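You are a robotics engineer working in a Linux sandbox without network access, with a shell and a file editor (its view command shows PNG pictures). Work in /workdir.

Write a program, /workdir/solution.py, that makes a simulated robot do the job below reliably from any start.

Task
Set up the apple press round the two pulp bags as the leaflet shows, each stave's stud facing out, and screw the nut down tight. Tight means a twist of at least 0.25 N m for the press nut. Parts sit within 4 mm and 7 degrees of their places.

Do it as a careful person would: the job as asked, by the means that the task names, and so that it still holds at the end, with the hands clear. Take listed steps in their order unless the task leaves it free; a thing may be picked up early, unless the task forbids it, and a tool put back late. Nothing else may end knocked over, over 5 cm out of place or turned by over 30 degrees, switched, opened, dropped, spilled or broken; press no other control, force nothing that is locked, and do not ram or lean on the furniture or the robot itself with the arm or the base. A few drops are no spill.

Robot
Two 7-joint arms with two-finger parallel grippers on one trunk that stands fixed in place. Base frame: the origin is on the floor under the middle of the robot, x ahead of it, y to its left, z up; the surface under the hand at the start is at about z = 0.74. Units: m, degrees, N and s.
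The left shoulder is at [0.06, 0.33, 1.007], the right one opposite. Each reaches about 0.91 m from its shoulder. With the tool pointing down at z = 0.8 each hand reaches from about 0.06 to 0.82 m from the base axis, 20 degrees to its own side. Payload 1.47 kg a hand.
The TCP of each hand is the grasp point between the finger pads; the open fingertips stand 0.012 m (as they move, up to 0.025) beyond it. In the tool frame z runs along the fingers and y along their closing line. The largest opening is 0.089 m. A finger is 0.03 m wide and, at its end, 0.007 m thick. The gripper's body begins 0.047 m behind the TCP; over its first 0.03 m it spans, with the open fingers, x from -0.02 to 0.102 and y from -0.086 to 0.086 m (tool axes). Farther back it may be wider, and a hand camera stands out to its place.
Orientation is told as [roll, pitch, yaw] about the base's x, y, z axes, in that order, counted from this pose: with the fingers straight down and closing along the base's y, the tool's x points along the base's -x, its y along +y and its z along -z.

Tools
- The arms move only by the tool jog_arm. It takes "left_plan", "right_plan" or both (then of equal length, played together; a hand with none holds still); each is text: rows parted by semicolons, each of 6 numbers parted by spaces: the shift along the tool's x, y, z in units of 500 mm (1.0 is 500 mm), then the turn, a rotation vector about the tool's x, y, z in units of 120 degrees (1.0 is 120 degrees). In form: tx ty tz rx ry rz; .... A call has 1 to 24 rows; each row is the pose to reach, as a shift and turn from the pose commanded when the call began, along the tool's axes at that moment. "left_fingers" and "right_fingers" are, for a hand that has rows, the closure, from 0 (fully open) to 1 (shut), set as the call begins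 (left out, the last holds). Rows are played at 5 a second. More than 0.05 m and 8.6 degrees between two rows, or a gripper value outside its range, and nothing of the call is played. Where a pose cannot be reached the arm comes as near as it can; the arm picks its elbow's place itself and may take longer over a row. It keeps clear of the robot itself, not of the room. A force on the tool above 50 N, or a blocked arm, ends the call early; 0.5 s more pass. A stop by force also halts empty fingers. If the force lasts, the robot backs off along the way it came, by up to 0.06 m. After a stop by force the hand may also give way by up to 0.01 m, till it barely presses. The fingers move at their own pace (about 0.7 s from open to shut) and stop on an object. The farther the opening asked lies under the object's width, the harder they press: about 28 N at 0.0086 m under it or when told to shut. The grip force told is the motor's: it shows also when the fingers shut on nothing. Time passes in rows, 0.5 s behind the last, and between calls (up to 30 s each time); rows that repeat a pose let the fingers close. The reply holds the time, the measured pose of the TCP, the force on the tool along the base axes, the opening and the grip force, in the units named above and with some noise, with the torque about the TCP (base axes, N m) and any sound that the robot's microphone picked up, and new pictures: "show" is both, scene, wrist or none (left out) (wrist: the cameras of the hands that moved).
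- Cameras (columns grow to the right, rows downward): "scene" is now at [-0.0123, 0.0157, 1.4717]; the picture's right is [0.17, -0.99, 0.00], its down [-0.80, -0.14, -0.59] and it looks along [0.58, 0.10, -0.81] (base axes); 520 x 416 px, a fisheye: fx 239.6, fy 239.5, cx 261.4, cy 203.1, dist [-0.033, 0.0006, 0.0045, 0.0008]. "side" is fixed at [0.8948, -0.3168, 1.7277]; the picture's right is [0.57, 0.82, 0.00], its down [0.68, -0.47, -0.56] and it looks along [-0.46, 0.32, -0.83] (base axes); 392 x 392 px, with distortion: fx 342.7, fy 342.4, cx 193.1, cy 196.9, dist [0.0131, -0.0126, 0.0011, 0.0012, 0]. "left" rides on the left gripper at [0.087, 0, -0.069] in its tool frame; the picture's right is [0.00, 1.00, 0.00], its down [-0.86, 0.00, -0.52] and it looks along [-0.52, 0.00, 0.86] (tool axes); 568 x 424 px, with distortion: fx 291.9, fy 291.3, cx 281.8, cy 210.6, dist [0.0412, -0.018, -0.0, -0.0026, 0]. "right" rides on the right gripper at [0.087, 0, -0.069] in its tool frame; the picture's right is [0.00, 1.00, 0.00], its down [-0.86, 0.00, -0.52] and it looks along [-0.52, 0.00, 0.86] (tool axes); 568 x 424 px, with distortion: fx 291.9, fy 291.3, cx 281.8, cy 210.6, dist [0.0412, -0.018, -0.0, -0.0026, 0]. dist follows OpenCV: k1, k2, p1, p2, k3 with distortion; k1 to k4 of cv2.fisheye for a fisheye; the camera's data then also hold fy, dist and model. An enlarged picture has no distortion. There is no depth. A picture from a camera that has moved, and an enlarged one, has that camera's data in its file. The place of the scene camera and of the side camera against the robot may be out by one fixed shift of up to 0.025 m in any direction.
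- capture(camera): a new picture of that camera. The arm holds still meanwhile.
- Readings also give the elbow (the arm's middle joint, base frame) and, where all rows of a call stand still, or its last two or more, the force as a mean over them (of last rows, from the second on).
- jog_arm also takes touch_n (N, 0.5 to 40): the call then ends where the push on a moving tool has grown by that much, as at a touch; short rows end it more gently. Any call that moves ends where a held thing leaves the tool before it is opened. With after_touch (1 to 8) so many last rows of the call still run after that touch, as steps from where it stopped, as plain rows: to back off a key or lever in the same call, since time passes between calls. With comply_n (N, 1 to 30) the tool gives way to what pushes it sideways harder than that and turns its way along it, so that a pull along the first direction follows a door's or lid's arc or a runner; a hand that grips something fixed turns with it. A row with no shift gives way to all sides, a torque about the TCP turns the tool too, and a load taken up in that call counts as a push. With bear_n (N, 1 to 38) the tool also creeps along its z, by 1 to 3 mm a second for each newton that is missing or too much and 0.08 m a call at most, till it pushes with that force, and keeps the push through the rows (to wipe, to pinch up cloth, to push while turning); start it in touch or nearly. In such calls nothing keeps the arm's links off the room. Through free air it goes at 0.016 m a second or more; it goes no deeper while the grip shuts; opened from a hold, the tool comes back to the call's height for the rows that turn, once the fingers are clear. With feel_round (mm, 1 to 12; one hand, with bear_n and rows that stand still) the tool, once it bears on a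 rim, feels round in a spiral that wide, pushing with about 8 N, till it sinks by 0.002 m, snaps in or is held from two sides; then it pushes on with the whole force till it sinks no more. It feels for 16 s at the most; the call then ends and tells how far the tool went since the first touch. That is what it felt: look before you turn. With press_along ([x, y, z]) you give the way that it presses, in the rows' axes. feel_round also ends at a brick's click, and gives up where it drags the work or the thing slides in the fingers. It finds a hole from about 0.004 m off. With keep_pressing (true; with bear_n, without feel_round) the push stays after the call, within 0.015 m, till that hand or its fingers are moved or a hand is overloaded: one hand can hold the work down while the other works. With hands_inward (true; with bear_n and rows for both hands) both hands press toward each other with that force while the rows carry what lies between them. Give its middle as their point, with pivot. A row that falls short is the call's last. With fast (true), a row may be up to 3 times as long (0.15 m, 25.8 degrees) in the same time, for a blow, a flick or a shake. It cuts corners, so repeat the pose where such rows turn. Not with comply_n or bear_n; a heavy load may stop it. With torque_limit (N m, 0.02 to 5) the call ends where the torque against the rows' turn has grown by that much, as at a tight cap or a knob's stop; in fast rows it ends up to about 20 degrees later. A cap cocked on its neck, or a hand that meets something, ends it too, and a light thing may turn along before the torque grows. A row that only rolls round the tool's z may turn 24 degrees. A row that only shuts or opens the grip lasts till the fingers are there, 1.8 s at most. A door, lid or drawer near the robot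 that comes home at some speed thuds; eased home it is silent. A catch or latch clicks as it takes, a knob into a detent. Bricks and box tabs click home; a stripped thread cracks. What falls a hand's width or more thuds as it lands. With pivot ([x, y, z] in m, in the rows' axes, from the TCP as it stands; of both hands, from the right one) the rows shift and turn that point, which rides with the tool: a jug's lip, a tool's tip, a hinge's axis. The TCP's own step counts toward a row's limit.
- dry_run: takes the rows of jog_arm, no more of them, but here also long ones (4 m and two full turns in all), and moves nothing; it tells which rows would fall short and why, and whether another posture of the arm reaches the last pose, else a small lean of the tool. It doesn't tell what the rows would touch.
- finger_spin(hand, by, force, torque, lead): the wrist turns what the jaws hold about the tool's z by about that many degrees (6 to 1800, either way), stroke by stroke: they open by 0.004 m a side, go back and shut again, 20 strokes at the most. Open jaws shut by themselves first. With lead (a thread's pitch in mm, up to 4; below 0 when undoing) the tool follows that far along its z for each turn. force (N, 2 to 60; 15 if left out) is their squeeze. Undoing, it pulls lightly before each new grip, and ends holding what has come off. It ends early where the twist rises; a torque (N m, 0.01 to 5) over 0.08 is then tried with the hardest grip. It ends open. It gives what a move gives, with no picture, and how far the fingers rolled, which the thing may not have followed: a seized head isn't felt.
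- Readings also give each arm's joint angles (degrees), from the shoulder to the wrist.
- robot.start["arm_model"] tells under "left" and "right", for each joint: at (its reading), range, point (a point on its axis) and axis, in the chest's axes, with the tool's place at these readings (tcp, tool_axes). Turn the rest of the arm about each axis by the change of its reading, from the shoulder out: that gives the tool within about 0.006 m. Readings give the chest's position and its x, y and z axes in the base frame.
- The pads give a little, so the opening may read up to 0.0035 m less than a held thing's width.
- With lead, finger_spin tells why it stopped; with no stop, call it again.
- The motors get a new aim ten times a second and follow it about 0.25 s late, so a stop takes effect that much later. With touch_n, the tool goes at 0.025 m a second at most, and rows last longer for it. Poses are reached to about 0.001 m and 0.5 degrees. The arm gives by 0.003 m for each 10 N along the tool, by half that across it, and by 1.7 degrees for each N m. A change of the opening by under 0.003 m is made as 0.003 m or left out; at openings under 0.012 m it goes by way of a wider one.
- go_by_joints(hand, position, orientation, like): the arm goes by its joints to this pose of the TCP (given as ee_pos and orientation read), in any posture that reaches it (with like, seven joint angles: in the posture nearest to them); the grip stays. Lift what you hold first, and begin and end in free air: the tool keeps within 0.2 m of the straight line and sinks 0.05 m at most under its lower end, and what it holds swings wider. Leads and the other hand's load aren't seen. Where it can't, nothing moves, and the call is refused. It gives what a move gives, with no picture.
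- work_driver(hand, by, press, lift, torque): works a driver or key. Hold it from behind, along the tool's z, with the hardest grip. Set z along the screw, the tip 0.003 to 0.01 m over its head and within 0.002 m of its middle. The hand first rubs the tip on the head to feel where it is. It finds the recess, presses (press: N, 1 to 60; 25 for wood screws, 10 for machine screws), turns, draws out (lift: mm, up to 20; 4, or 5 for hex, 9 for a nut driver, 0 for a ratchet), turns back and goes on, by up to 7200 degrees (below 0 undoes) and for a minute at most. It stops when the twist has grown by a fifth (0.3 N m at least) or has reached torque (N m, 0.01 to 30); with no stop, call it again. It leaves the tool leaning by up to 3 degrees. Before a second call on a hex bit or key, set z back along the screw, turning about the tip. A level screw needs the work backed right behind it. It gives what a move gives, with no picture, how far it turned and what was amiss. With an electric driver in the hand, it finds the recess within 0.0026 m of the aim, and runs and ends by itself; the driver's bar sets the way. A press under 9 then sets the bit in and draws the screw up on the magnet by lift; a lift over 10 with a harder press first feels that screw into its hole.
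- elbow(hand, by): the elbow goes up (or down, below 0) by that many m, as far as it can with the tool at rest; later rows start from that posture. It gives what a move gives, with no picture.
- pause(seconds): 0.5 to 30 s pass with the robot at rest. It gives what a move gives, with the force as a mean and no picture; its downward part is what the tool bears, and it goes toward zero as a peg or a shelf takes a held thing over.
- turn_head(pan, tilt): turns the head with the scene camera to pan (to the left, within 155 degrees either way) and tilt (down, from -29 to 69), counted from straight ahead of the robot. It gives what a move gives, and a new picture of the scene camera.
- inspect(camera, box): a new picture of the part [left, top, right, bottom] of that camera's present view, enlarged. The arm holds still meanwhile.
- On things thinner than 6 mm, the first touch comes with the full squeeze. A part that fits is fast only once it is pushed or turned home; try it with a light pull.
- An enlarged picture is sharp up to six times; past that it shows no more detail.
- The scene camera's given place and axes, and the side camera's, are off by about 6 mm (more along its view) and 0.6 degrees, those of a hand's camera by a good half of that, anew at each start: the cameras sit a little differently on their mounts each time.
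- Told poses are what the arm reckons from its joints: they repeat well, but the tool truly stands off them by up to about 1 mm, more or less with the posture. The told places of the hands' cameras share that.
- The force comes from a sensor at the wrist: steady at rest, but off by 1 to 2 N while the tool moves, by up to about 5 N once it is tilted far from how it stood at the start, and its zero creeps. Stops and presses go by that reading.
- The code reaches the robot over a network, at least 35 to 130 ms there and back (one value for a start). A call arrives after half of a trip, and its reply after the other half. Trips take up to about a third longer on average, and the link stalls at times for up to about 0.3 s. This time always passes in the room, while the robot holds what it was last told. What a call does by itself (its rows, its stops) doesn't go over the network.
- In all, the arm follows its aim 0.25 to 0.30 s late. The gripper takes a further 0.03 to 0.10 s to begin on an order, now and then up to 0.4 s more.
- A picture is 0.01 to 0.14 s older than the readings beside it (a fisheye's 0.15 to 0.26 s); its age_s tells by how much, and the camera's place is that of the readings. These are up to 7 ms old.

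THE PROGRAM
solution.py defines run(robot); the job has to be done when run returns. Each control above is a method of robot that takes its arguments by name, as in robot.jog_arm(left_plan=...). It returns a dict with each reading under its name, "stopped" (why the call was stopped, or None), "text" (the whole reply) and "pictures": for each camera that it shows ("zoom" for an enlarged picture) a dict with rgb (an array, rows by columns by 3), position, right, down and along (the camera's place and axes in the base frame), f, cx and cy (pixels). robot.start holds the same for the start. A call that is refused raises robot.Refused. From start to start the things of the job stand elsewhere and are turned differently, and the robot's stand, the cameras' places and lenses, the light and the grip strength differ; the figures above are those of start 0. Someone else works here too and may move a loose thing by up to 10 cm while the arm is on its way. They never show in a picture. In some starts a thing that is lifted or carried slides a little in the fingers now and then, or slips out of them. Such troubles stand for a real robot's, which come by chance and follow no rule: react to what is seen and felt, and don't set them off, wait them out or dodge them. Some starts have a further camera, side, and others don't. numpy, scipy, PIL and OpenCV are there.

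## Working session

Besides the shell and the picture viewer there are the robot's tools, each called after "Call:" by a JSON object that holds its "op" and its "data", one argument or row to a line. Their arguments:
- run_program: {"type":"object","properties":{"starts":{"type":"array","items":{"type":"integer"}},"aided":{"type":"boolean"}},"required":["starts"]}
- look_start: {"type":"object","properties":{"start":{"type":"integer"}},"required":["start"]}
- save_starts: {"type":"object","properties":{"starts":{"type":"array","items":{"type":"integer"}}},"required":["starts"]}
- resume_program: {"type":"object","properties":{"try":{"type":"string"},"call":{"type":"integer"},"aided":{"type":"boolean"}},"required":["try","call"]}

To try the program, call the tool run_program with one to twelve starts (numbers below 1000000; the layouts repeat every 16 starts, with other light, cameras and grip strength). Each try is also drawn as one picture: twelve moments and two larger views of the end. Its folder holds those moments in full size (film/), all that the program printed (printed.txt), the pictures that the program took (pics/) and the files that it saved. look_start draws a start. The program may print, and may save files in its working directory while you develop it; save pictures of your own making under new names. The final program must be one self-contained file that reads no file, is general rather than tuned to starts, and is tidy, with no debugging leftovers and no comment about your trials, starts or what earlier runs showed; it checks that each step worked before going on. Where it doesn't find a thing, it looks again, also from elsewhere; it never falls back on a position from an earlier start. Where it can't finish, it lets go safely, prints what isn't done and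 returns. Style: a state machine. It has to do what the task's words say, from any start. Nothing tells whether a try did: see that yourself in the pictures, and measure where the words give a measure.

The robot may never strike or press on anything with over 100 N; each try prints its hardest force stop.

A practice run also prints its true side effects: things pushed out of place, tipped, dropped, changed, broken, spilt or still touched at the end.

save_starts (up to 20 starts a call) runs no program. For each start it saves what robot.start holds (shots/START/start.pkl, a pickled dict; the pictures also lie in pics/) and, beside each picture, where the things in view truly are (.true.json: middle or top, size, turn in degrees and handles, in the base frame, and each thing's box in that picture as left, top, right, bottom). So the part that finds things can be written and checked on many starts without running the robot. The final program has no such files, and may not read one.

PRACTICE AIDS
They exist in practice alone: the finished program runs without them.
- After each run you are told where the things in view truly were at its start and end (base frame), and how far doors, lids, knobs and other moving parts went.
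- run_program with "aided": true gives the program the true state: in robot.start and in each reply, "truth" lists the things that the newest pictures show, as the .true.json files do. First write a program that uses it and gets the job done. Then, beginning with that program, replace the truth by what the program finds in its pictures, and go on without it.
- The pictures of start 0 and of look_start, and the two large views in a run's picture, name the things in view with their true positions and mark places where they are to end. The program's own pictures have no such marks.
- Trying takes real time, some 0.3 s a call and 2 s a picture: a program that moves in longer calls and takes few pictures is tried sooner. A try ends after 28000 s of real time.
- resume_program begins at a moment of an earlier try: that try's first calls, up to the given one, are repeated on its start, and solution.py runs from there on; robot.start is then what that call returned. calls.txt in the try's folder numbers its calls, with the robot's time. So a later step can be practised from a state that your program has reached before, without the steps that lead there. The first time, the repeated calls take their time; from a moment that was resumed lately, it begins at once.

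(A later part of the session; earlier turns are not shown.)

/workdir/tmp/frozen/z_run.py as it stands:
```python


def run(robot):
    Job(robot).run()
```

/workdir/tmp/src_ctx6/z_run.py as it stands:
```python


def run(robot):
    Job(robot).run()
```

```bash
cd /workdir && cat src/h_plans.py; cat dev/dev_run.py; cat dev/build.py
```

```text
# ---------------------------------------------------------------- planning

# Each plan names the arm and the part, and the pose and posture in which the tool is to act.
Pick = collections.namedtuple('Pick', 'arm part tool posture way opening grasp')
Drag = collections.namedtuple('Drag', 'arm part tool posture way opening by')
Placing = collections.namedtuple('Placing', 'arm part tool posture opening seat place')
HandOver = collections.namedtuple('HandOver', 'arm part tool posture grasp taker_posture')

PASSING_SLACK, STAND_OFF = 7 * MM, 0.06
STROKE = [turn(Z, a) for a in range(0, 181, 20)]


def cheapest(options, work_out, enough=4):
    """The best cost and plan from options that each begin with what they cost at the least.

    `work_out` takes the rest of an option and gives what it adds to that cost with the plan, or None.
    """
    best = np.inf, None
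    for cost, *option in sorted(options, key=lambda option: option[0]):
        if cost >= best[0] or not enough:
            break
        if found := work_out(*option):
            best, enough = min(best, (cost + found[0], found[1]), key=lambda pair: pair[0]), enough - 1
    return best


@contextlib.contextmanager
def supposing(part, T):
    """Takes a part to be elsewhere for a while."""
    before, part.pose = part.pose, T
    try:
        yield
    finally:
        part.pose = before


def points_down(tool, within):
    return -tool[2, 2] > np.cos(np.radians(within))


def finger_room(part, grasp, things):
    """The tool's pose and the opening with the most room for a grasp, and the cost of what they lack."""
    def room(short, slack):
        tool = backed(part.pose @ grasp.pose, short)
        if place(tool, fingers(whole_mm(grasp.width)).corners)[:, 2].min() < TABLE + 0.8 * MM:
            return 0
        return min(Mover(grasp.width + 2 * by, things).room(tool, 4 * MM, 0) for by in (slack, 0))

    def work_out(short, slack):
        if (found := room(short, slack)) >= MM:
            return 0.25 * (4 - found / MM), (backed(part.pose @ grasp.pose, short), grasp.width + 2 * slack)
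        return None
    slacks = part.kind.slack
    if room(grasp.short, slacks[-1]) < MM:
        return np.inf, None
    return cheapest([((0.08 * short + 0.2 * (slacks[0] - slack)) / MM, short, slack)
                     for short in np.unique(np.linspace(0, grasp.short, 4)) for slack in slacks], work_out)


def can_pass(tool, width, grasp):
    """Whether a hand can come to a grasp while the other holds the part at `tool`, and that one can then leave."""
    hands = [(raised(tool, 2), width + 2 * PASSING_SLACK), (raised(grasp.pose, 2), grasp.width + 2 * PASSING_SLACK)]
    return all(Mover(opening, [(gripper(whole_mm(other_opening)), U)]).room(backed(T, by), 0.007) >= 0.007
               for by in np.linspace(0, STAND_OFF, 4) for (T, opening), (U, other_opening) in (hands, hands[::-1]))


class Planner:
    """Finds ways to take, pass and put down parts. Each method gives a cost and a plan, or infinity and None."""

    def __init__(self, bench, arms):
        self.bench, self.arms, self.failed = bench, arms, []

    def reaches(self, arm, tools):
        """For each pose of the tool a posture and its cost, which is higher where much the same has failed."""
        postures, costs = arm.chain.postures(tools, arm.joints)
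        for T in self.failed:
            differences = abs(np.reshape(tools, (-1, 4, 4)) - T)
            costs += 1.5 * ((differences[:, :3, 3].max(1) < 0.012) & (differences[:, :3, :3].max((1, 2)) < 0.2))
        return zip(postures, costs)

    def approach(self, arm, part, grasp, posture):
        """Works out a pick by one grasp: the way in for the open hand, and a way out with the part."""
        things = self.bench.bodies(part)
        cost, found = finger_room(part, grasp, things)
        if not found or not arm.links_are_free(posture):
            return None
        tool, opening = found
        if part.seat is not None and arm.trace([tool @ turned for turned in STROKE], posture) is None:
            return None
        way_in = arm.way_out(Mover(opening, things + [part.body]), tool, posture)
        load = [] if part.seat is not None else [(part.shape, inverse(tool) @ part.pose)]
        way_out = way_in and arm.way_out(Mover(grasp.width, things, load), tool, posture)
        if not way_out:
            return None
        cost += 0.2 * (len(way_in[0]) > 2) + 0.8 * (len(way_out[0]) > 2)
        return cost, Pick(arm, part, tool, way_in[1], way_in[0][::-1], opening, grasp)

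    def pick(self, parts, seats):
        """Taking one of the parts for one of the seats, or with no seats to lay it aside."""
        @functools.cache
        def seating_cost(arm, grasp):
            only = parts[0] if len(parts) == 1 else None
            return self.seating(arm, parts[0].kind, inverse(grasp.pose), grasp.width, seats, only)[0]

        def onward_cost(arm, part, grasp):
            if grasp in part.kind.setting and seating_cost(arm, grasp) < np.inf:
                return seating_cost(arm, grasp)
            if part.kind is STAVES:
                for taking in STAVE_TOPS:
                    if can_pass(grasp.pose, grasp.width, taking) and seating_cost(arm.other, taking) < np.inf:
                        return 1.2
                if any(can_pass(grasp.pose, grasp.width, taking) for taking in STAVE_BOTTOMS):
                    return 3
            return 8

        def work_out(arm, part, grasp, posture):
            found = self.approach(arm, part, grasp, posture)
            return found and (found[0] + (onward_cost(arm, part, grasp) if seats else 0), found[1])
        ways = [(part, grasp) for part in parts for grasp in part.kind.grasps if points_down(part.pose @ grasp.pose, 60)]
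        tools, options = [part.pose @ grasp.pose for part, grasp in ways], []
        for arm in self.arms if ways else ():
            for (part, grasp), tool, (posture, cost) in zip(ways, tools, self.reaches(arm, tools)):
                cost += grasp.cost + 1 + tool[2, 2] - 8 * (part.middle[2] - TABLE) - 0.3 * arm.other.is_home
                options.append((cost, arm, part, grasp, posture))
        return cheapest(options, work_out, 8)

    def seating(self, arm, kind, hold, width, seats, part):
        """Putting a part that an arm holds so into one of the seats."""
        things = self.bench.bodies(part)

        def work_out(seat, T, tool, posture):
            slacks = [(min(Mover(width + 2 * by, things).room(tool, 3 * MM) for by in (slack, 0)), slack)
                      for slack in (5 * MM, 4 * MM, 3 * MM)]
            room, slack = max(slacks, key=lambda pair: pair[0] + 0.4 * pair[1])
            path = [tool @ turned for turned in (STROKE if kind is NUTS else STROKE[:1])]
            if room < MM or not arm.links_are_free(posture) or arm.trace(path, posture) is None:
                return None
            over = tool @ hold @ shift(kind.entry) @ inverse(hold)
            way_in = arm.way_out(Mover(width, things, [(kind.shape, hold)]), over, posture)
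            if not way_in or not arm.way_out(Mover(width + 2 * slack, things + [(kind.shape, tool @ hold)]), tool, posture):
                return None
            return 0.3 * (3 - room / MM), Placing(arm, part, tool, posture, width + 2 * slack, seat, T)
        strays = [stray.body for stray in self.bench.strays() if stray is not part]
        places = [(seat, T, raised(self.bench.press.pose @ T @ inverse(hold), kind.drop))
                  for seat in seats for T in kind.seats[seat] if gap(kind.shape, self.bench.press.pose @ T, strays, MM) > 0]
        places = [(seat, T, tool) for seat, T, tool in places if points_down(tool, 45)]
        found = self.reaches(arm, [tool for _, _, tool in places]) if places else ()
        return cheapest([(cost + 0.25 * seats.index(seat), seat, T, tool, posture)
                         for (seat, T, tool), (posture, cost) in zip(places, found)], work_out, 3)

    def meeting_spots(self, arm):
        """Poses in the air beside the press for a part that has its top turned towards an arm."""
        middle = self.bench.press.pose[:3, 3]
        return [shift(middle + [-0.1, y, 0.21]) @ turn(Z, arm.sign * towards) @ turn(Y, lean) @ roll
                for y in (0.19, -0.19) for towards in (60, 90, 120) for lean in (0, 25, 50, 75) for roll in turns(30)]

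    def hand_over(self, giver, seats):
        """Passing a stave so that the other hand has it by its top end or, failing that, by its bottom end."""
        part, taker, held_at = giver.held, giver.other, inverse(giver.hold)
        things = self.bench.bodies(part)
        tops = [(grasp.cost + self.seating(taker, STAVES, inverse(grasp.pose), grasp.width, seats, part)[0], grasp)
                for grasp in STAVE_TOPS if can_pass(held_at, giver.width, grasp)]
        takings = sorted([pair for pair in tops if pair[0] < np.inf], key=lambda pair: pair[0])[:6]
        end = np.eye(4) if takings else turn(X, 180)
        takings = takings or [(grasp.cost, grasp) for grasp in STAVE_BOTTOMS if can_pass(held_at, giver.width, grasp)][:8]
        if not takings:
            return np.inf, None
        spots = [T @ end for T in self.meeting_spots(taker)] + [part.pose]
        gives = [(cost - 0.6 * giver.is_at(T @ held_at), T, posture)
                 for T, (posture, cost) in zip(spots, self.reaches(giver, [T @ held_at for T in spots]))]
        pairs = list(itertools.product(sorted(gives, key=lambda give: give[0])[:90], takings))
        takes = self.reaches(taker, [T @ grasp.pose for (_, T, _), (_, grasp) in pairs])

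        def work_out(T, posture, grasp, taker_posture):
            for arm, tool, joints in ((giver, T @ held_at, posture), (taker, T @ grasp.pose, taker_posture)):
                if not all(Mover(0.05, things, [(STAVE, inverse(tool) @ T)]).is_free(backed(tool, by))
                           for by in (0, STAND_OFF)) or arm.trace([backed(tool, STAND_OFF)], joints) is None:
                    return None
            if giver.links_are_free(posture, taker_posture) and taker.links_are_free(taker_posture, posture):
                return 0, HandOver(giver, part, T @ held_at, posture, grasp, taker_posture)
            return None
        return cheapest([(give + taking + take, T, posture, grasp, taker_posture)
                         for ((give, T, posture), (taking, grasp)), (taker_posture, take) in zip(pairs, takes)], work_out)

    def free_spots(self, part):
        """The roomiest spots on the bench among the things, each some way from the others."""
        spots = np.mgrid[-0.3:0.3:0.02, -0.6:0.6:0.02].reshape(2, -1).T + self.bench.press.pose[:2, 3]
        spots = spots[self.bench.spans(spots)]
        rooms = np.min([solids.distance(place(inverse(T), level(spots, TABLE + height)))
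                        for solids, T in self.bench.bodies(part) for height in (0.005, 0.04)], 0)
        chosen = []
        for spot in spots[np.argsort(-rooms)]:
            if len(chosen) < 16 and all(np.linalg.norm(spot - other) > 0.05 for other in chosen):
                chosen.append(spot)
        return chosen

    def clearing(self, arm, seats):
        """Putting what an arm holds on a free spot from where it can go on to one of the seats."""
        part = arm.held
        things = self.bench.bodies(part)

        def work_out(T, tool, posture):
            opening = arm.width + 2 * part.kind.slack[0]
            room = Mover(opening, things, [(part.shape, arm.hold)]).room(tool, 0.03, 0)
            if room < 0.006 or Mover(opening, ()).room(tool, 0, TABLE - 0.006) < 0 or not arm.links_are_free(posture):
                return None
            with supposing(part, T):
                onward = min(self.pick([part], seats)[0], 12) if seats else 0
            return 60 * (0.03 - room) + onward, Placing(arm, part, tool, posture, opening, None, T)
        places = [on_table(*spot, yaw) @ Rest(part.shape, 1, 1, stance).pose for spot in self.free_spots(part)
                  for stance in part.kind.stances for yaw in range(0, 360, 30)]
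        places = [T for T in places if points_down(T @ inverse(arm.hold), 55)]
        tools = [T @ inverse(arm.hold) for T in places]
        found = self.reaches(arm, tools) if tools else ()
        return cheapest([(cost + 1 + tool[2, 2], T, tool, posture)
                         for T, tool, (posture, cost) in zip(places, tools, found)], work_out, 8)

    def drag(self, parts, seats):
        """Drawing one of the parts, with shut fingers on its top, to where it can be taken."""
        def work_out(arm, part, tool, posture):
            things = self.bench.bodies(part)
            way_in = Mover(0, things).room(tool, 4 * MM, 0) >= 4 * MM and arm.way_out(Mover(0, things), tool, posture)
            if not way_in or not arm.links_are_free(posture):
                return None
            mover = Mover(0, things, [(part.shape, inverse(tool) @ part.pose)])

            def leads_on(by):
                if mover.is_clear([*finely([tool, shift(by) @ tool]), tool], 3 * MM, 0, 0):
                    with supposing(part, shift(by) @ part.pose):
                        cost = self.pick([part], seats)[0]
                    return cost < np.inf and (cost, Drag(arm, part, tool, way_in[1], way_in[0][::-1], 0, by))
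                return None
            ways = [way * length for way in level(circle(1, 16, heading(tool)), 0) for length in (0.02, 0.035, 0.05)]
            best = cheapest([(10 * np.linalg.norm(by) - 40 * mover.room(shift(by) @ tool, 0.025, 0), by)
                             for by in ways if self.bench.spans((part.middle + by)[:2]) or by[:2] @ (
                                 self.bench.press.pose[:2, 3] - part.middle[:2]) > 0], leads_on, 2)
            return best[1] and best
        tops = [(part, grasp, next(T for T in (raised(part.pose @ grasp.pose, h) for h in np.arange(0, 0.2, 0.002))
                                   if Mover(0, [part.body]).room(T, MM, 0) >= MM))
                for part in parts for grasp in part.kind.grasps
                if points_down(part.pose @ grasp.pose, 12) and np.ptp(place(part.pose, part.shape.corners)[:, 2]) < 0.045]
        return cheapest([(cost + grasp.cost, arm, part, tool, posture) for arm in (self.arms if tops else ())
                         for (part, grasp, tool), (posture, cost) in zip(tops, self.reaches(arm, [T for *_, T in tops]))],
                        work_out, 2)


# ---- development harness (not part of the final program)
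import base64, io, pickle, time, traceback, zlib
np.set_printoptions(precision=2, suppress=True, linewidth=220)
RESUME = None
STOP_AFTER = None
LOG = []


class Tap:
    def __init__(self, robot, n=0):
        self.robot, self.n, self.t, self.replies = robot, n, robot.start['t'], {}
        self.start, self.Refused = robot.start, robot.Refused

    def __getattr__(self, name):
        def call(**kw):
            try:
                r = getattr(self.robot, name)(**kw)
            except self.Refused as e:
                note('   REFUSED', name, e); self.replies.setdefault(('refused', self.n), []).append((name, str(e))); raise
            self.n += 1; self.t = r.get('t', self.t)
            self.replies[self.n] = (name, kw, {k: v for k, v in r.items() if k != 'pictures'}, list(r.get('pictures') or {}))
            if r.get('stopped'): note('   stop', self.n, r['stopped'][:150])
            if 'sound' in r.get('text', '') or 'heard' in r.get('text', ''): note('   SOUND', self.n, [l for l in r['text'].splitlines() if 'sound' in l or 'heard' in l])
            return r
        return call


def note(*a):
    line = ' '.join(str(round(float(x), 3)) if isinstance(x, (float, np.floating)) else str(x) for x in a)
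    LOG.append(line)
    with open('log.txt', 'a') as f: f.write(line + '\n')


def mm(T):
    x = untwist(T); return np.r_[x[:3] * 1000, np.degrees(x[3:])].round(1)


def _truth(arm):
    t = arm.robot.replies[arm.robot.n][2].get('truth') or []
    h = [x for x in t if 'hoop' in x['name']]; s = [x for x in t if x['name'] == 'stave']
    if not h or len(s) < 10: return ''
    c = np.array([x['centre'] for x in s])[:, :2] * 1000; m = c.mean(0)
    o = np.argsort(np.degrees(np.arctan2(*(c - m).T[::-1])) % 360)
    return f"{(np.array(h[0]['centre']) * 1000).round()} {h[0]['tilt']} {''.join(str(s[i]['tilt']) for i in o)} r {np.linalg.norm(c - m, axis=1).mean():.2f}"


def _statics():
    out = {}
    for k in KINDS:
        out[id(k)] = ('kind', k.name); out[id(k.shape)] = ('shape', k.name)
        for i, g in enumerate(k.grasps): out[id(g)] = ('grasp', k.name, i)
    return out


def freeze(job):
    st = _statics()
    class P(pickle.Pickler):
        def persistent_id(self, o):
            if o is job.arms[0].robot: return ('robot',)
            if isinstance(o, type) and globals().get(o.__name__) is o: return ('class', o.__name__)
            return st.get(id(o))
    f = io.BytesIO(); P(f).dump(job); return zlib.compress(f.getvalue())


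def thaw(data, robot):
    kinds = {k.name: k for k in KINDS}
    class U(pickle.Unpickler):
        def persistent_load(self, p):
            if p[0] == 'robot': return robot
            if p[0] == 'class': return globals()[p[1]]
            k = kinds[p[1]]
            return k if p[0] == 'kind' else k.shape if p[0] == 'shape' else k.grasps[min(p[2], len(k.grasps) - 1)]
    return U(io.BytesIO(zlib.decompress(data))).load()


def tell_plan(p):
    if p is None: return ''
    s = f'{type(p).__name__} {p.arm.side[0]} {p.part.kind.name} at {(p.part.middle*1000).round().astype(int)} tip {(place(inverse(p.part.pose), p.tool[:3,3])*1000).round().astype(int) if type(p).__name__ in ("Pick","Drag") else (p.tool[:3,3]*1000).round().astype(int)} z {p.tool[:3,2]}'
    for k in ('opening', 'seat', 'by'):
        if hasattr(p, k): s += f' {k} {np.round(getattr(p, k), 3) if getattr(p, k) is not None else None}'
    if hasattr(p, 'way'): s += f' way {len(p.way)}'
    return s


SNAPS, FITS = [], []


def _wrap_state(name):
    inner = getattr(Job, name)
    def state(self):
        tap = self.arms[0].robot
        SNAPS.append((tap.n, name, freeze(self)))
        note(f'[{tap.n} t={tap.t:.0f} cpu={time.process_time():.0f}]', name.upper(), tell_plan(self.plan) if name in ('look', 'hand_over', 'line_up') else '')
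        if STOP_AFTER and STOP_AFTER(self, name): return State.DONE
        try:
            return inner(self)
        except Setback as e:
            note('   SETBACK', e); raise
    setattr(Job, name, state)


for _s in State:
    if _s is not State.DONE: _wrap_state(_s.name.lower())


def _wrap(owner, name, tell):
    inner = owner[name] if isinstance(owner, dict) else getattr(owner, name)
    def f(*a, **k):
        first = len(FITS); before = tell(*a) if tell else None
        try:
            r = inner(*a, **k)
        except Setback:
            r = 'setback'; raise
        finally:
            best = max(FITS[first:], key=lambda f: f.merit, default=None)
            if before: before(locals().get('r'), best)
            del FITS[first:]
        return r
    owner.__setitem__(name, f) if isinstance(owner, dict) else setattr(owner, name, f)


_fit_init = Fit.__init__
def _fit(self, *a, **k):
    _fit_init(self, *a, **k); FITS.append(self)
Fit.__init__ = _fit


def _moved(label, part):
    T = part.pose
    return lambda r, f: note('  ', label, part.kind.name, r if isinstance(r, (bool, np.bool_, str)) else '', *(('q', f.quality, 'c', f.cover, 'n', f.count, mm(inverse(T) @ f.pose)) if f else ()))


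def _parts(b):
    def tell(r, f):
        note('   found', ' '.join(f'{k.name[:5]}:{len(b.of(k))}' for k in KINDS), 'MISSING ' + ','.join(k.name for k in KINDS if b.missing(k)) if any(map(b.missing, KINDS)) else '')
    return tell


_wrap(Bench, 'refit', lambda b, p, v: _moved('refit', p) if len(v) == 1 else (lambda r, f, m=_moved('refit', p): r or m(r, f)))
_wrap(Bench, 'press_as_shown', lambda b, *a: _moved('press', b.press))
_wrap(Bench, 'is_seated', lambda b, p, *a: _moved('seated', p))
_wrap(Bench, 'survey', lambda b, *a: _parts(b))
_wrap(Arm, 'measure_load', lambda a, *v: _moved('load', a.held))
_wrap(Arm, 'grip', lambda a, p, w: lambda r, f: note('   grip', a.opening * 1000, a.force, a.other.force))
_wrap(Arm, 'feel', lambda a, g, *k: lambda r, f: note('   feel', r, mm(inverse(g) @ a.tool), a.force, a.moment))
_wrap(Arm, 'ease_in', lambda a, w, o: lambda r, f: note('   ease', mm(inverse(w[-1]) @ a.tool), a.force))
_wrap(globals(), 'calibrate', lambda p, v: lambda r, f: note('   calibrate', r[1], r[0][:3, 3] * 1000, heading(r[0]), *[mm(inverse(c.told) @ c.mount) for c in dict.fromkeys(w.camera for w in v)]))
_wrap(globals(), 'find_stud', lambda s, v, b: (lambda r, f, T=s.pose: note('   stud', s.stud_seen, 'flip', round(apart(T, s.pose)[1]), np.array([stud_mark(s.pose @ t, v, b) for t in STAVE_TWINS]))) if len(v) == 1 else None)


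def run(robot):
    if RESUME:
        n, name, data = pickle.loads(base64.b85decode(RESUME))
        tap = Tap(robot, n); job = thaw(data, tap); state = State[name.upper()]
    else:
        tap = Tap(robot); job = Job(tap); state = State.FIND_PRESS
    try:
        job.run(state)
    except Exception:
        note(traceback.format_exc()); print(traceback.format_exc()[-1200:])
    finally:
        note('END', tap.n, tap.t, time.process_time())
        SNAPS.append((tap.n, 'finish', freeze(job)))
        pickle.dump(dict(snaps=SNAPS, replies=tap.replies), open('trace.pkl', 'wb'))
    return job
"""build.py [final] [exp.py] [resume=RUN:CALL[:state]]: joins src parts into solution.py"""
import sys,glob,pickle,base64
parts=sorted(glob.glob('/workdir/src/[a-y]_*.py'))
parts+=['/workdir/src/z_run.py'] if 'final' in sys.argv else ['/workdir/dev/dev_run.py']+[a for a in sys.argv[1:] if a.endswith('.py')]
s=''.join(open(f).read() for f in parts)
for a in sys.argv[1:]:
    if a.startswith('resume='):
        run,n,*name=a[7:].split(':')
        snaps=pickle.load(open(glob.glob(f'/workdir/runs/{run}*/trace.pkl')[0],'rb'))['snaps']
        snap=[x for x in snaps if x[0]==int(n)]
        snap=([x for x in snap if name and x[1]==name[0]] or snap)[0]
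        snap=(snap[0],name[0] if name else snap[1],snap[2]); print('resume at',snap[:2])
        s=s.replace('RESUME = None','RESUME = %r'%base64.b85encode(pickle.dumps(snap)))
compile(s,'solution.py','exec')
open('/workdir/solution.py','w').write(s); print(len(s.splitlines()),'lines')
```

```bash
cd /workdir && python3 dev/build.py exp/hoop3.py
```

```text
2448 lines
```

Call:
{"op": "run_program", "data": {
  "starts": [1,2],
  "aided": true
}}

```text
start 1: the program ran to its end; ended at 1359 s after 699 calls; force stops 0; side effects: none; picture: runs/030_start1/film.png
truly, at the start (base frame, m): pulp bag middle [0.412, 0.179, 0.784], turned 91.0 degrees; half plate middle [0.463, 0.322, 0.761], turned 53.0 degrees; pulp bag middle [0.413, 0.097, 0.784], turned -89.0 degrees; half plate middle [0.343, -0.463, 0.761], turned 67.0 degrees; stave middle [0.651, 0.045, 0.746], turned 136.0 degrees; stave middle [0.321, 0.063, 0.752], turned -47.0 degrees; stave middle [0.671, 0.148, 0.746], turned -69.0 degrees; stave middle [0.402, 0.034, 0.746], turned 88.0 degrees; stave middle [0.631, 0.307, 0.748], turned 39.0 degrees; stave middle [0.457, -0.481, 0.746], turned 123.0 degrees; stave middle [0.68, -0.289, 0.746], turned -162.0 degrees; stave middle [0.657, -0.462, 0.746], turned -155.0 degrees; stave middle [0.674, -0.382, 0.796], turned 135.0 degrees; stave middle [0.599, -0.524, 0.746], turned 99.0 degrees; press hoop middle [0.435, -0.335, 0.748], turned 0.0 degrees; bridge block middle [0.325, -0.027, 0.752], turned 95.0 degrees
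truly, at the end (base frame, m): pulp bag middle [0.535, -0.131, 0.816], turned -89.0 degrees; half plate middle [0.463, 0.322, 0.761], turned 53.0 degrees; pulp bag middle [0.538, -0.07, 0.816], turned 84.0 degrees; half plate middle [0.343, -0.463, 0.761], turned 67.0 degrees; stave middle [0.593, -0.118, 0.832], turned 72.0 degrees; stave middle [0.573, -0.048, 0.832], turned 145.0 degrees; stave middle [0.535, -0.037, 0.832], turned -179.0 degrees; stave middle [0.573, -0.153, 0.832], turned 36.0 degrees; stave middle [0.499, -0.149, 0.832], turned -36.0 degrees; stave middle [0.593, -0.081, 0.832], turned 108.0 degrees; stave middle [0.477, -0.119, 0.832], turned -72.0 degrees; stave middle [0.5, -0.051, 0.832], turned -144.0 degrees; stave middle [0.477, -0.081, 0.832], turned -108.0 degrees; stave middle [0.534, -0.166, 0.832], turned 0.0 degrees; press hoop middle [0.536, -0.102, 0.801], turned 90.0 degrees; bridge block middle [0.325, -0.027, 0.752], turned 95.0 degrees
LINE_UP: the right arm has no clear way
PICK: the fingers met something on their way to the stave
PICK: the fingers met something on their way to the stave
LOOK: the stave is not where it was
PICK: the fingers met something on their way to the stave
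LOOK: the stave has less room than it seemed
HAND_OVER: the right arm has no clear way
CHOOSE: no stave is in sight
LINE_UP: the right arm has no clear way
LINE_UP: the right arm has no clear way
LINE_UP: the right arm has no clear way
LINE_UP: the right arm has no clear way
SEAT: end

start 2: the program ran to its end; ended at 723 s after 365 calls; force stops 0; side effects: none; picture: runs/030_start2/film.png
truly, at the start (base frame, m): pulp bag middle [0.37, 0.276, 0.784], turned 90.0 degrees; half plate middle [0.441, 0.439, 0.761], turned 47.0 degrees; pulp bag middle [0.37, 0.194, 0.784], turned -90.0 degrees; half plate middle [0.359, -0.445, 0.761], turned -83.0 degrees; stave middle [0.453, 0.162, 0.746], turned -1.0 degrees; stave middle [0.609, 0.145, 0.751], turned -119.0 degrees; stave middle [0.581, 0.254, 0.746], turned -1.0 degrees; stave middle [0.52, 0.49, 0.746], turned 83.0 degrees; stave middle [0.484, 0.297, 0.746], turned -13.0 degrees; stave middle [0.404, -0.399, 0.748], turned 99.0 degrees; stave middle [0.369, -0.517, 0.746], turned 44.0 degrees; stave middle [0.327, -0.331, 0.746], turned -107.0 degrees; stave middle [0.619, -0.088, 0.746], turned -146.0 degrees; stave middle [0.62, -0.196, 0.746], turned -8.0 degrees; press hoop middle [0.369, -0.228, 0.748], turned 3.0 degrees; bridge block middle [0.311, 0.056, 0.752], turned -78.0 degrees
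truly, at the end (base frame, m): pulp bag middle [0.486, 0.03, 0.816], turned 90.0 degrees; half plate middle [0.441, 0.439, 0.761], turned 47.0 degrees; pulp bag middle [0.485, -0.029, 0.816], turned -91.0 degrees; half plate middle [0.359, -0.445, 0.761], turned -83.0 degrees; stave middle [0.387, -0.191, 0.765], turned 92.0 degrees; stave middle [0.446, 0.053, 0.832], turned -144.0 degrees; stave middle [0.581, 0.254, 0.746], turned -1.0 degrees; stave middle [0.524, 0.052, 0.832], turned 144.0 degrees; stave middle [0.423, -0.021, 0.832], turned -72.0 degrees; stave middle [0.484, -0.065, 0.832], turned 0.0 degrees; stave middle [0.547, 0.02, 0.832], turned 108.0 degrees; stave middle [0.447, -0.053, 0.832], turned -36.0 degrees; stave middle [0.486, 0.065, 0.832], turned -180.0 degrees; stave middle [0.423, 0.02, 0.832], turned -108.0 degrees; press hoop middle [0.369, -0.228, 0.748], turned 3.0 degrees; bridge block middle [0.311, 0.056, 0.752], turned -78.0 degrees
HAND_OVER: the left arm has no clear way
HAND_OVER: the left arm has no clear way
LINE_UP: the left arm has no clear way
LINE_UP: the left arm has no clear way
LINE_UP: the left arm has no clear way
SET_DOWN: the left arm has no clear way
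LINE_UP: the left arm has no clear way
LINE_UP: the left arm has no clear way
LINE_UP: the left arm has no clear way
SET_DOWN: the left arm has no clear way
LINE_UP: the left arm has no clear way
LINE_UP: the left arm has no clear way
LINE_UP: the left arm has no clear way
Not done: 2 x stave not set, 1 x hoop not set, 2 x half plate not set, 1 x bridge not set, 1 x washer not set, 1 x nut not set, nut not tight.
```

```bash
cd /workdir; tail -n 2 tmp/m17.out tmp/m18.out; cat dev/lg.sh; W=190 dev/lg.sh 030_start1 | grep -n -A70 "LINE_UP Placing . hoop" | tail -75
```

```text
==> tmp/m17.out <==
Not done: 1 x hoop not set, 2 x half plate not set, 1 x bridge not set, 1 x washer not set, 1 x nut not set, nut not tight.
MOCK 17 t 1168 cpu 279 hits 0 bad [('half plate', array([ 0.42, 37.03])), ('half plate', array([ 0.46, 22.84])), ('hoop', array([ 0.29, 29.91])), ('bridge', array([0.27, 5.  ])), ('washer', array([0.29, 0.03])), ('nut', array([ 0.32, 64.62]))] states {'survey': 6, 'drag': 1, 'set_down': 3, 'hand_over': 10, 'recover': 15}

==> tmp/m18.out <==

MOCK 18 t 408 cpu 148 hits 0 bad [('half plate', array([ 0.44, 43.09])), ('half plate', array([0.45, 6.29])), ('stave', array([  0.14, 153.34])), ('stave', array([0.29, 1.7 ])), ('stave', array([  0.25, 129.56])), ('stave', array([  0.26, 144.75])), ('stave', array([  0.36, 127.29])), ('stave', array([  0.32, 106.18])), ('stave', array([ 0.19, 93.45])), ('hoop', array([ 0.28, 86.87])), ('bridge', array([ 0.24, 11.79])), ('washer', array([  0.28, 149.99])), ('nut', array([  0.32, 143.89]))] states {'survey': 1, 'drag': 0, 'set_down': 1, 'hand_over': 11, 'recover': 5}
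#!/bin/bash
# lg.sh RUN [from to]: compact log
d=$(ls -d /workdir/runs/$1* 2>/dev/null | head -1); [ -d "$1" ] && d=$1
awk -v a=${2:-0} -v b=${3:-99999} '/^\[[0-9]+ /{n=substr($1,2)+0} n>=a&&n<=b' $d/log.txt | grep -v "force on the tool changed by as much\|stop [0-9]* touch\|\] CARRY\|\] CHOOSE\|\] PICK\|\] VERIFY\|\] RECOVER" | sed 's/np.float64//g; s/  */ /g; s/\[ /[/g; s/ c 0.0 n/ n/; s/ cpu=/,/; s/ opening / o/' | cut -c1-${W:-170}
291:[534 t=1107,321] LINE_UP Placing r hoop at [434 -336 868] tip [535 -9 889] z [-0. -0. -1.] o0.028 seat 0
292- load hoop q 0.788 n 86.0 [-0. 1. -0.7 0.9 -0.1 0. ]
293- press press base q 0.814 n 275.0 [0.1 -0.9 0.2 0. -0. -0. ]
294- press press base q 0.794 n 230.0 [0.8 1.3 0. -0. -0. 0. ]
295- load hoop q 0.86 n 302.0 [0. 0.1 -1. 0.2 0.2 0.1]
296-[541 t=1116,322] SEAT 
297- feel False [0.6 -0.2 0.4 0.1 0.1 -0.2] [-0.3 -0.1 -2.4] [0.25 -0.04 0. ]
298- settle [0.77 -0.6 2.8 ] [-0.1 -0.2 -2.9 0.27 0. 0. ] [536. -101. 873.] 0 0000000000 r 65.28
299- settle [0.57 -1.2 1.2 ] [0. -0.2 -2.9 0.26 0.01 0.01] [536. -102. 871.] 0 0011000000 r 65.28
300- settle [0.57 -1.2 0.6 ] [-0.3 -0.2 -2.7 0.26 -0.04 0.01] [536. -102. 870.] 0 0011000000 r 65.28
301- settle [0.67 -1. 0.2 ] [-0.1 -0.1 -1.6 0.24 0. 0.01] [536. -101. 870.] 0 0000000000 r 65.28
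302- settle [0.77 -0.75 0.04] [-0.1 0.1 2. 0.1 0.04 0. ] [536. -101. 870.] 0 0000000000 r 65.36
303- settle [0.67 -0.75 0.04] [-0.3 -0.1 0. 0.1 -0.03 0. ] [536. -101. 870.] 0 0000000000 r 65.36
304- settle [0.77 -0.65 0.04] [-0.3 0. -0.4 0.07 0. 0.01] [536. -101. 870.] 0 0000000000 r 65.36
305- settle [0.62 -0.91 -0.02] [-0.1 -0.1 0.3 -0.22 0.08 0.01] [536. -101. 870.] 0 0000000000 r 65.28
306- settle [0.62 -0.91 -0.02] [-0.2 0. -0.8 0.08 -0.05 0.02] [536. -101. 870.] 0 0000000000 r 65.28
307- settle [0.62 -0.91 -0.02] [-0.1 0.1 -0.7 0.09 -0.06 0.02] [536. -101. 870.] 0 0000000000 r 65.28
308- settle [0.62 -0.91 -0.02] [0.1 -0.1 -0.7 0.11 -0.03 0.02] [536. -101. 870.] 0 0000000000 r 65.28
309- settle [0.72 -0.85 0.04] [-0.4 0.2 1.8 -0.06 0.02 0. ] [536. -101. 870.] 0 0000000000 r 65.36
310- settle [0.62 -0.95 0.04] [0. 0. 0.3 -0.02 0.01 0. ] [536. -101. 870.] 0 0000000000 r 65.28
311-REL 0 True 14 [0.62 -0.95 0.04] [536. -101. 870.] 0 0000000000 r 65.28
312- [536. -101. 870.] 0 0000000000 r 65.28
313- grip 18.0 [0. 0. 0.] [-0.9 -0.8 -1.3]
314- load hoop q 0.813 n 79.0 [-0. 0.1 0.6 -0. -0.1 -0.1]
315- feel False [-0.6 -0.6 0. 0. -0.1 -0. ] [-0.4 -0.2 -2.7] [0.24 -0.03 0. ]
316- settle [-0.19 0.1 1.69] [0.3 0.2 -2.7 0.2 0.05 0. ] [535. -100. 871.] 0 0000000000 r 65.26
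317- settle [-0.04 0.36 1.45] [0.1 0.2 -2.2 0.12 -0.02 0. ] [535. -100. 870.] 0 0000000000 r 65.26
318- settle [0.26 -0.38 0.91] [0.6 0.6 0.7 0.04 -0.09 0.04] [535. -101. 870.] 0 0000000000 r 65.24
319- settle [0.36 -0.28 0.91] [0.7 0.6 0.1 0.03 -0.05 0.04] [535. -101. 870.] 0 0000000000 r 65.20
320-REL 1 True 7 [0.36 -0.28 0.91] [535. -101. 870.] 0 0000000000 r 65.20
321- [536. -101. 870.] 0 0000000000 r 65.26
322- grip 18.0 [-0.1 0.1 -0.2] [-0.9 -1. -1.4]
323- load hoop q 0.792 n 75.0 [-0. 0.3 -0.1 0. -0. -0. ]
324- feel False [0.3 0.1 -0.9 -0.3 -0.1 0.3] [-0.6 0.4 -2.4] [0.19 -0.07 0.02]
325-REL 2 True 14 [-0.17 -0.35 1.05] [535. -101. 870.] 0 0000000000 r 65.36
326- [535. -101. 870.] 0 0000000000 r 65.36
327- grip 18.0 [-0.7 0. -0.1] [-0.7 -1. -1.3]
328- load hoop q 0.823 n 74.0 [-0. 0. 0. -0.1 -0. 0. ]
329- feel False [-0.2 -0.3 0.3 0.1 -0.1 0.1] [-0.4 0.2 -2.6] [0.2 -0.05 0.01]
330-REL 3 True 5 [1.29 -0.22 1.15] [536. -101. 870.] 0 0000000001 r 65.46
331- [536. -101. 870.] 0 0000000001 r 65.36
332- grip 18.0 [-0.5 0.3 -0.3] [-0.5 -1.1 -1.4]
333- load hoop q 0.8 n 75.0 [-0. 0.2 -0.3 0.1 -0.1 0.1]
334- feel False [0.1 -0.5 -0.6 0. 0.3 0.1] [-0.4 0.1 -2.7] [0.21 -0.06 0.01]
335-REL 4 True 6 [0.25 -0.04 1.23] [535. -101. 870.] 0 0000000000 r 65.26
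336- [535. -101. 870.] 0 0000000000 r 65.26
337- grip 18.0 [-0.2 0.1 -0.4] [-0.6 -1. -1.5]
338- load hoop q 0.808 n 71.0 [-0.1 -0.2 -0.5 0.2 -0.4 0. ]
339- feel False [-0.4 -0.5 0.6 0.1 -0.1 -0.1] [-0.6 0.2 -3.5] [0.18 -0.06 0.01]
340-REL 5 True 7 [0.97 -0.23 0.89] [536. -101. 870.] 0 0000000000 r 65.36
341- [536. -101. 870.] 0 0000000000 r 65.36
342- grip 18.0 [-0.2 0. 0. ] [-0.5 -0.9 -1.5]
343- load hoop q 0.787 n 68.0 [-0.1 0.2 -0.9 0.7 -0.2 -0.1]
344- feel True [-0.2 0.3 -17.7 -0.2 -0. 0. ] [-0.3 -0.1 -2.7] [0.13 -0.07 0.02]
345-REL 6 False 8 [-0.51 1.24 -3.54] [535. -99. 870.] 0 0010010000 r 65.33
346- [535. -100. 870.] 0 0000000000 r 65.12
347- grip 18.0 [0.3 0. -0.4] [-0.5 -0.8 -1.4]
348- load hoop q 0.745 n 48.0 [-0.3 0.3 4.9 -2.5 -0.7 0.2]
349- feel False [-0.2 0.1 -0.1 0.1 -0.1 0.1] [-0.4 0.2 -2.9] [0.21 -0.05 0.01]
350-REL 7 True 10 [0.65 0.51 -2.34] [535. -99. 870.] 1 1000000000 r 65.10
351- [535. -99. 870.] 0 1000000000 r 65.19
352- grip 18.0 [-0.2 0.3 -0.3] [-0.6 -1.1 -1.1]
353- load hoop q 0.727 n 58.0 [-0.1 1.3 3.7 -0.8 -0.3 -0.1]
354- feel False [0. -0.1 0.1 0. -0.1 -0.1] [-0.1 0.1 -2.8] [0.21 -0.03 0.01]
355-REL 8 True 12 [1.07 -0.6 -1.36] [536. -100. 870.] 0 0000000001 r 65.03
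356- [536. -99. 870.] 0 0000000001 r 65.03
357- grip 18.0 [-0.4 0.3 -0.3] [-0.6 -1. -1.4]
358- load hoop q 0.759 n 58.0 [-0.3 1.1 0.5 0.1 -0.6 -0.1]
359- feel False [-0. 0.1 0.2 -0.1 -0.1 0.2] [-0.4 0.3 -2.7] [0.19 -0.06 0. ]
360-REL 9 True 11 [-0.22 0.57 -0.44] [534. -99. 870.] 0 0000000000 r 65.06
361- [536. -102. 801.] 0 5025555005 r 62.35
```

```bash
cd /workdir && cat tmp/m18.out | head -30; cat tmp/m17.out | head -30; W=150 dev/lg.sh 030_start2 | grep -v "^ \(feel\|ease\|grip\|stud\|press\)" | tail -75
```

```text
LINE_UP: the stave has slid too far in the fingers
HAND_OVER: the stave cannot be made out in the left hand
HAND_OVER: the stave cannot be made out in the left hand
HAND_OVER: the stave cannot be made out in the left hand
LINE_UP: the stave has slid too far in the fingers
^^^^^^^^^^^^^^^^^^^^^^^^^^^^^^^^^^^^^^^
  File "/workdir/tmp/frozen/g_arms.py", line 465, in look
    return self.travel(goals, np.repeat(costs + np.zeros(len(sights)), 12) + blocked) // 12
           ~~~~~~~~~~~^^^^^^^^^^^^^^^^^^^^^^^^^^^^^^^^^^^^^^^^^^^^^^^^^^^^^^^^^^^^^^^
  File "/workdir/tmp/frozen/g_arms.py", line 346, in travel
    postures, strains = self.chain.postures(goals, self.joints)
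                        ~~~~~~~~~~~~~~~~~~~^^^^^^^^^^^^^^^^^^^^
  File "/workdir/tmp/frozen/g_arms.py", line 78, in postures
    q, reached = self.solve(np.repeat(goals, 4, 0), seeds.reshape(-1, 7))
                 ~~~~~~~~~~^^^^^^^^^^^^^^^^^^^^^^^^^^^^^^^^^^^^^^^^^^^^^^
  File "/workdir/tmp/frozen/g_arms.py", line 58, in solve
    spin = Rotation.from_matrix(goals[:, :3, :3] @ tools[:, :3, :3].transpose(0, 2, 1)).as_rotvec()
           ~~~~~~~~~~~~~~~~~~~~^^^^^^^^^^^^^^^^^^^^^^^^^^^^^^^^^^^^^^^^^^^^^^^^^^^^^^^^
  File "scipy/spatial/transform/_rotation.pyx", line 1143, in scipy.spatial.transform._rotation.Rotation.from_matrix
ValueError: Non-positive determinant (left-handed or null coordinate frame) in rotation matrix 48: [[ 0.    0.    0.  ]
 [-0.4  -0.19  0.9 ]
 [ 0.    0.    0.  ]].

MOCK 18 t 408 cpu 148 hits 0 bad [('half plate', array([ 0.44, 43.09])), ('half plate', array([0.45, 6.29])), ('stave', array([  0.14, 153.34])), ('stave', array([0.29, 1.7 ])), ('stave', array([  0.25, 129.56])), ('stave', array([  0.26, 144.75])), ('stave', array([  0.36, 127.29])), ('stave', array([  0.32, 106.18])), ('stave', array([ 0.19, 93.45])), ('hoop', array([ 0.28, 86.87])), ('bridge', array([ 0.24, 11.79])), ('washer', array([  0.28, 149.99])), ('nut', array([  0.32, 143.89]))] states {'survey': 1, 'drag': 0, 'set_down': 1, 'hand_over': 11, 'recover': 5}
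PICK: the fingers met something on their way to the stave
PICK: the fingers met something on their way to the stave
PICK: the fingers met something on their way to the stave
SEAT: the hoop stopped 22 mm over its seat
SEAT: the hoop stopped 22 mm over its seat
SEAT: the hoop stopped 21 mm over its seat
SEAT: the hoop stopped 22 mm over its seat
SEAT: the hoop stopped 21 mm over its seat
SEAT: the hoop stopped 21 mm over its seat
SEAT: the hoop stopped 21 mm over its seat
SEAT: the hoop stopped 21 mm over its seat
SEAT: the hoop stopped 21 mm over its seat
SEAT: the hoop stopped 22 mm over its seat
SEAT: the hoop stopped 22 mm over its seat
SEAT: the hoop stopped 22 mm over its seat
SEAT: the hoop stopped 22 mm over its seat
Not done: 1 x hoop not set, 2 x half plate not set, 1 x bridge not set, 1 x washer not set, 1 x nut not set, nut not tight.
MOCK 17 t 1168 cpu 279 hits 0 bad [('half plate', array([ 0.42, 37.03])), ('half plate', array([ 0.46, 22.84])), ('hoop', array([ 0.29, 29.91])), ('bridge', array([0.27, 5.  ])), ('washer', array([0.29, 0.03])), ('nut', array([ 0.32, 64.62]))] states {'survey': 6, 'drag': 1, 'set_down': 3, 'hand_over': 10, 'recover': 15}
 seated stave True q 0.899 n 108.0 [0.6 0.9 0.2 0.3 -0.2 -0.1]
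[226 t=438,83] LOOK Pick l stave at [485 297 747] tip [-18 0 -4] z [-0.01 -0.08 -1. ] o0.036 way 2
 refit stave True q 0.909 c 0.996 n 101.0 [-0.7 -0.7 1. -0.1 -0.5 -0.6]
[233 t=450,86] HAND_OVER HandOver l stave at [484 296 867] tip [376 -175 953] z [0.5 -0.79 -0.36]
 load stave q 0.842 n 101.0 [1.5 0.4 -1.1 0.4 0.8 0.3]
[242 t=470,87] LINE_UP Placing r stave at [387 -194 947] tip [427 -25 892] z [-0.11 0.34 -0.93] o0.02 seat 5
 load stave q 0.883 n 79.0 [-0. 1.5 1. -0.1 -0.2 0. ]
[247 t=480,87] SEAT 
 seated stave True q 0.899 n 108.0 [0.9 1.1 0.4 0.8 -0.1 0.2]
[252 t=488,88] LOOK Pick r stave at [327 -332 745] tip [-24 0 -11] z [-0.31 0.07 -0.95] o0.039 way 2
 refit stave True q 0.915 c 0.991 n 101.0 [-2.6 -0.8 -1.1 0.1 0.4 -1.7]
[258 t=499,95] HAND_OVER HandOver r stave at [329 -332 867] tip [403 -203 952] z [-0.84 0.5 -0.22]
 load stave q 0.866 n 104.0 [2.2 0.1 0.6 0.4 -0.4 0.6]
[266 t=520,95] LINE_UP Placing l stave at [381 -187 948] tip [454 -53 892] z [-0.29 0.22 -0.93] o0.02 seat 6
 load stave q 0.869 n 87.0 [-0.3 0.4 -0. -0.2 -0.1 0.3]
[270 t=529,95] SEAT 
 seated stave True q 0.901 n 108.0 [0.9 1. -0.3 0.6 -0.1 0.1]
[275 t=537,96] LOOK Pick r stave at [404 -399 747] tip [22 0 -22] z [-0. -0.02 -1. ] o0.039 way 2
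 refit stave True q 0.911 c 0.993 n 101.0 [2.1 0.3 -0.9 0.1 -0.7 -1.2]
[284 t=552,105] HAND_OVER HandOver r stave at [404 -398 870] tip [399 -214 939] z [-0.45 0.79 -0.42]
 load stave q 0.852 n 106.0 [-1.3 0. 0. 0.1 0.4 -0. ]
[293 t=575,106] LINE_UP Placing l stave at [386 -192 950] tip [490 -62 893] z [-0.36 0. -0.93] o0.02 seat 7
 load stave q 0.875 n 87.0 [-0. 0.6 0.4 0.2 0.1 0.1]
[298 t=584,107] SEAT 
 seated stave True q 0.899 n 108.0 [0.4 0.4 0.1 0.5 -0. 0.3]
[304 t=594,108] LOOK Pick l stave at [453 166 744] tip [-20 0 40] z [0.01 -0.35 -0.94] o0.039 way 2
 refit stave True q 0.858 c 0.992 n 60.0 [-4.2 -0.2 3.4 -0.7 4.4 -0.7]
[312 t=611,111] HAND_OVER HandOver l stave at [453 171 868] tip [368 -160 922] z [0.39 -0.67 -0.63]
 REFUSED go_by_joints it found no way there; nothing moved
 SETBACK the left arm has no clear way
[314 t=615,113] HAND_OVER HandOver l stave at [403 113 1008] tip [375 -157 921] z [0.48 -0.66 -0.57]
 REFUSED go_by_joints it found no way there; nothing moved
 SETBACK the left arm has no clear way
[315 t=617,113] HAND_OVER HandOver l stave at [403 113 1008] tip [364 -153 940] z [0.22 -0.38 -0.9 ]
 load stave q 0.843 n 104.0 [2.9 -0.1 2. 0.2 -2.5 -0.1]
[324 t=632,121] HAND_OVER HandOver r stave at [386 -192 944] tip [415 -243 938] z [-0.5 0.86 -0.1 ]
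 load stave q 0.896 n 119.0 [-1.3 -1.2 -0.5 -0.5 0.3 -0.4]
[334 t=656,121] LINE_UP Placing l stave at [388 -190 950] tip [517 -53 893] z [0.29 0.21 -0.93] o0.02 seat 8
 REFUSED go_by_joints it found no way there; nothing moved
 SETBACK the left arm has no clear way
[336 t=660,121] LINE_UP Placing l stave at [388 -190 950] tip [542 -24 893] z [0.11 0.34 -0.93] o0.02 seat 9
 REFUSED go_by_joints it found no way there; nothing moved
 SETBACK the left arm has no clear way
[337 t=662,122] LINE_UP Placing l stave at [388 -190 950] tip [517 -53 893] z [0.29 0.21 -0.93] o0.02 seat 8
 REFUSED go_by_joints it found no way there; nothing moved
 SETBACK the left arm has no clear way
[338 t=663,122] SET_DOWN 
 REFUSED go_by_joints it found no way there; nothing moved
 SETBACK the left arm has no clear way
[339 t=683,141] LINE_UP Placing l stave at [388 -190 950] tip [542 -24 893] z [0.11 0.34 -0.93] o0.02 seat 9
 REFUSED go_by_joints it found no way there; nothing moved
 SETBACK the left arm has no clear way
[340 t=685,141] LINE_UP Placing l stave at [388 -190 950] tip [517 -53 893] z [0.29 0.21 -0.93] o0.02 seat 8
 REFUSED go_by_joints it found no way there; nothing moved
 SETBACK the left arm has no clear way
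[341 t=686,141] LINE_UP Placing l stave at [388 -190 950] tip [542 -24 893] z [0.11 0.34 -0.93] o0.02 seat 9
 REFUSED go_by_joints it found no way there; nothing moved
 SETBACK the left arm has no clear way
[342 t=688,142] SET_DOWN 
 REFUSED go_by_joints it found no way there; nothing moved
 SETBACK the left arm has no clear way
[343 t=702,155] LINE_UP Placing l stave at [388 -190 950] tip [517 -53 893] z [0.29 0.21 -0.93] o0.02 seat 8
 REFUSED go_by_joints it found no way there; nothing moved
 SETBACK the left arm has no clear way
[344 t=704,156] LINE_UP Placing l stave at [388 -190 950] tip [542 -24 893] z [0.11 0.34 -0.93] o0.02 seat 9
 REFUSED go_by_joints it found no way there; nothing moved
 SETBACK the left arm has no clear way
[345 t=705,156] LINE_UP Placing l stave at [388 -190 950] tip [517 -53 893] z [0.29 0.21 -0.93] o0.02 seat 8
 REFUSED go_by_joints it found no way there; nothing moved
 SETBACK the left arm has no clear way
[345 t=705,156] FINISH 
[345 t=705,156] SET_DOWN 
 REFUSED go_by_joints it found no way there; nothing moved
 SETBACK the left arm has no clear way
END 351 722.7 156.361
```

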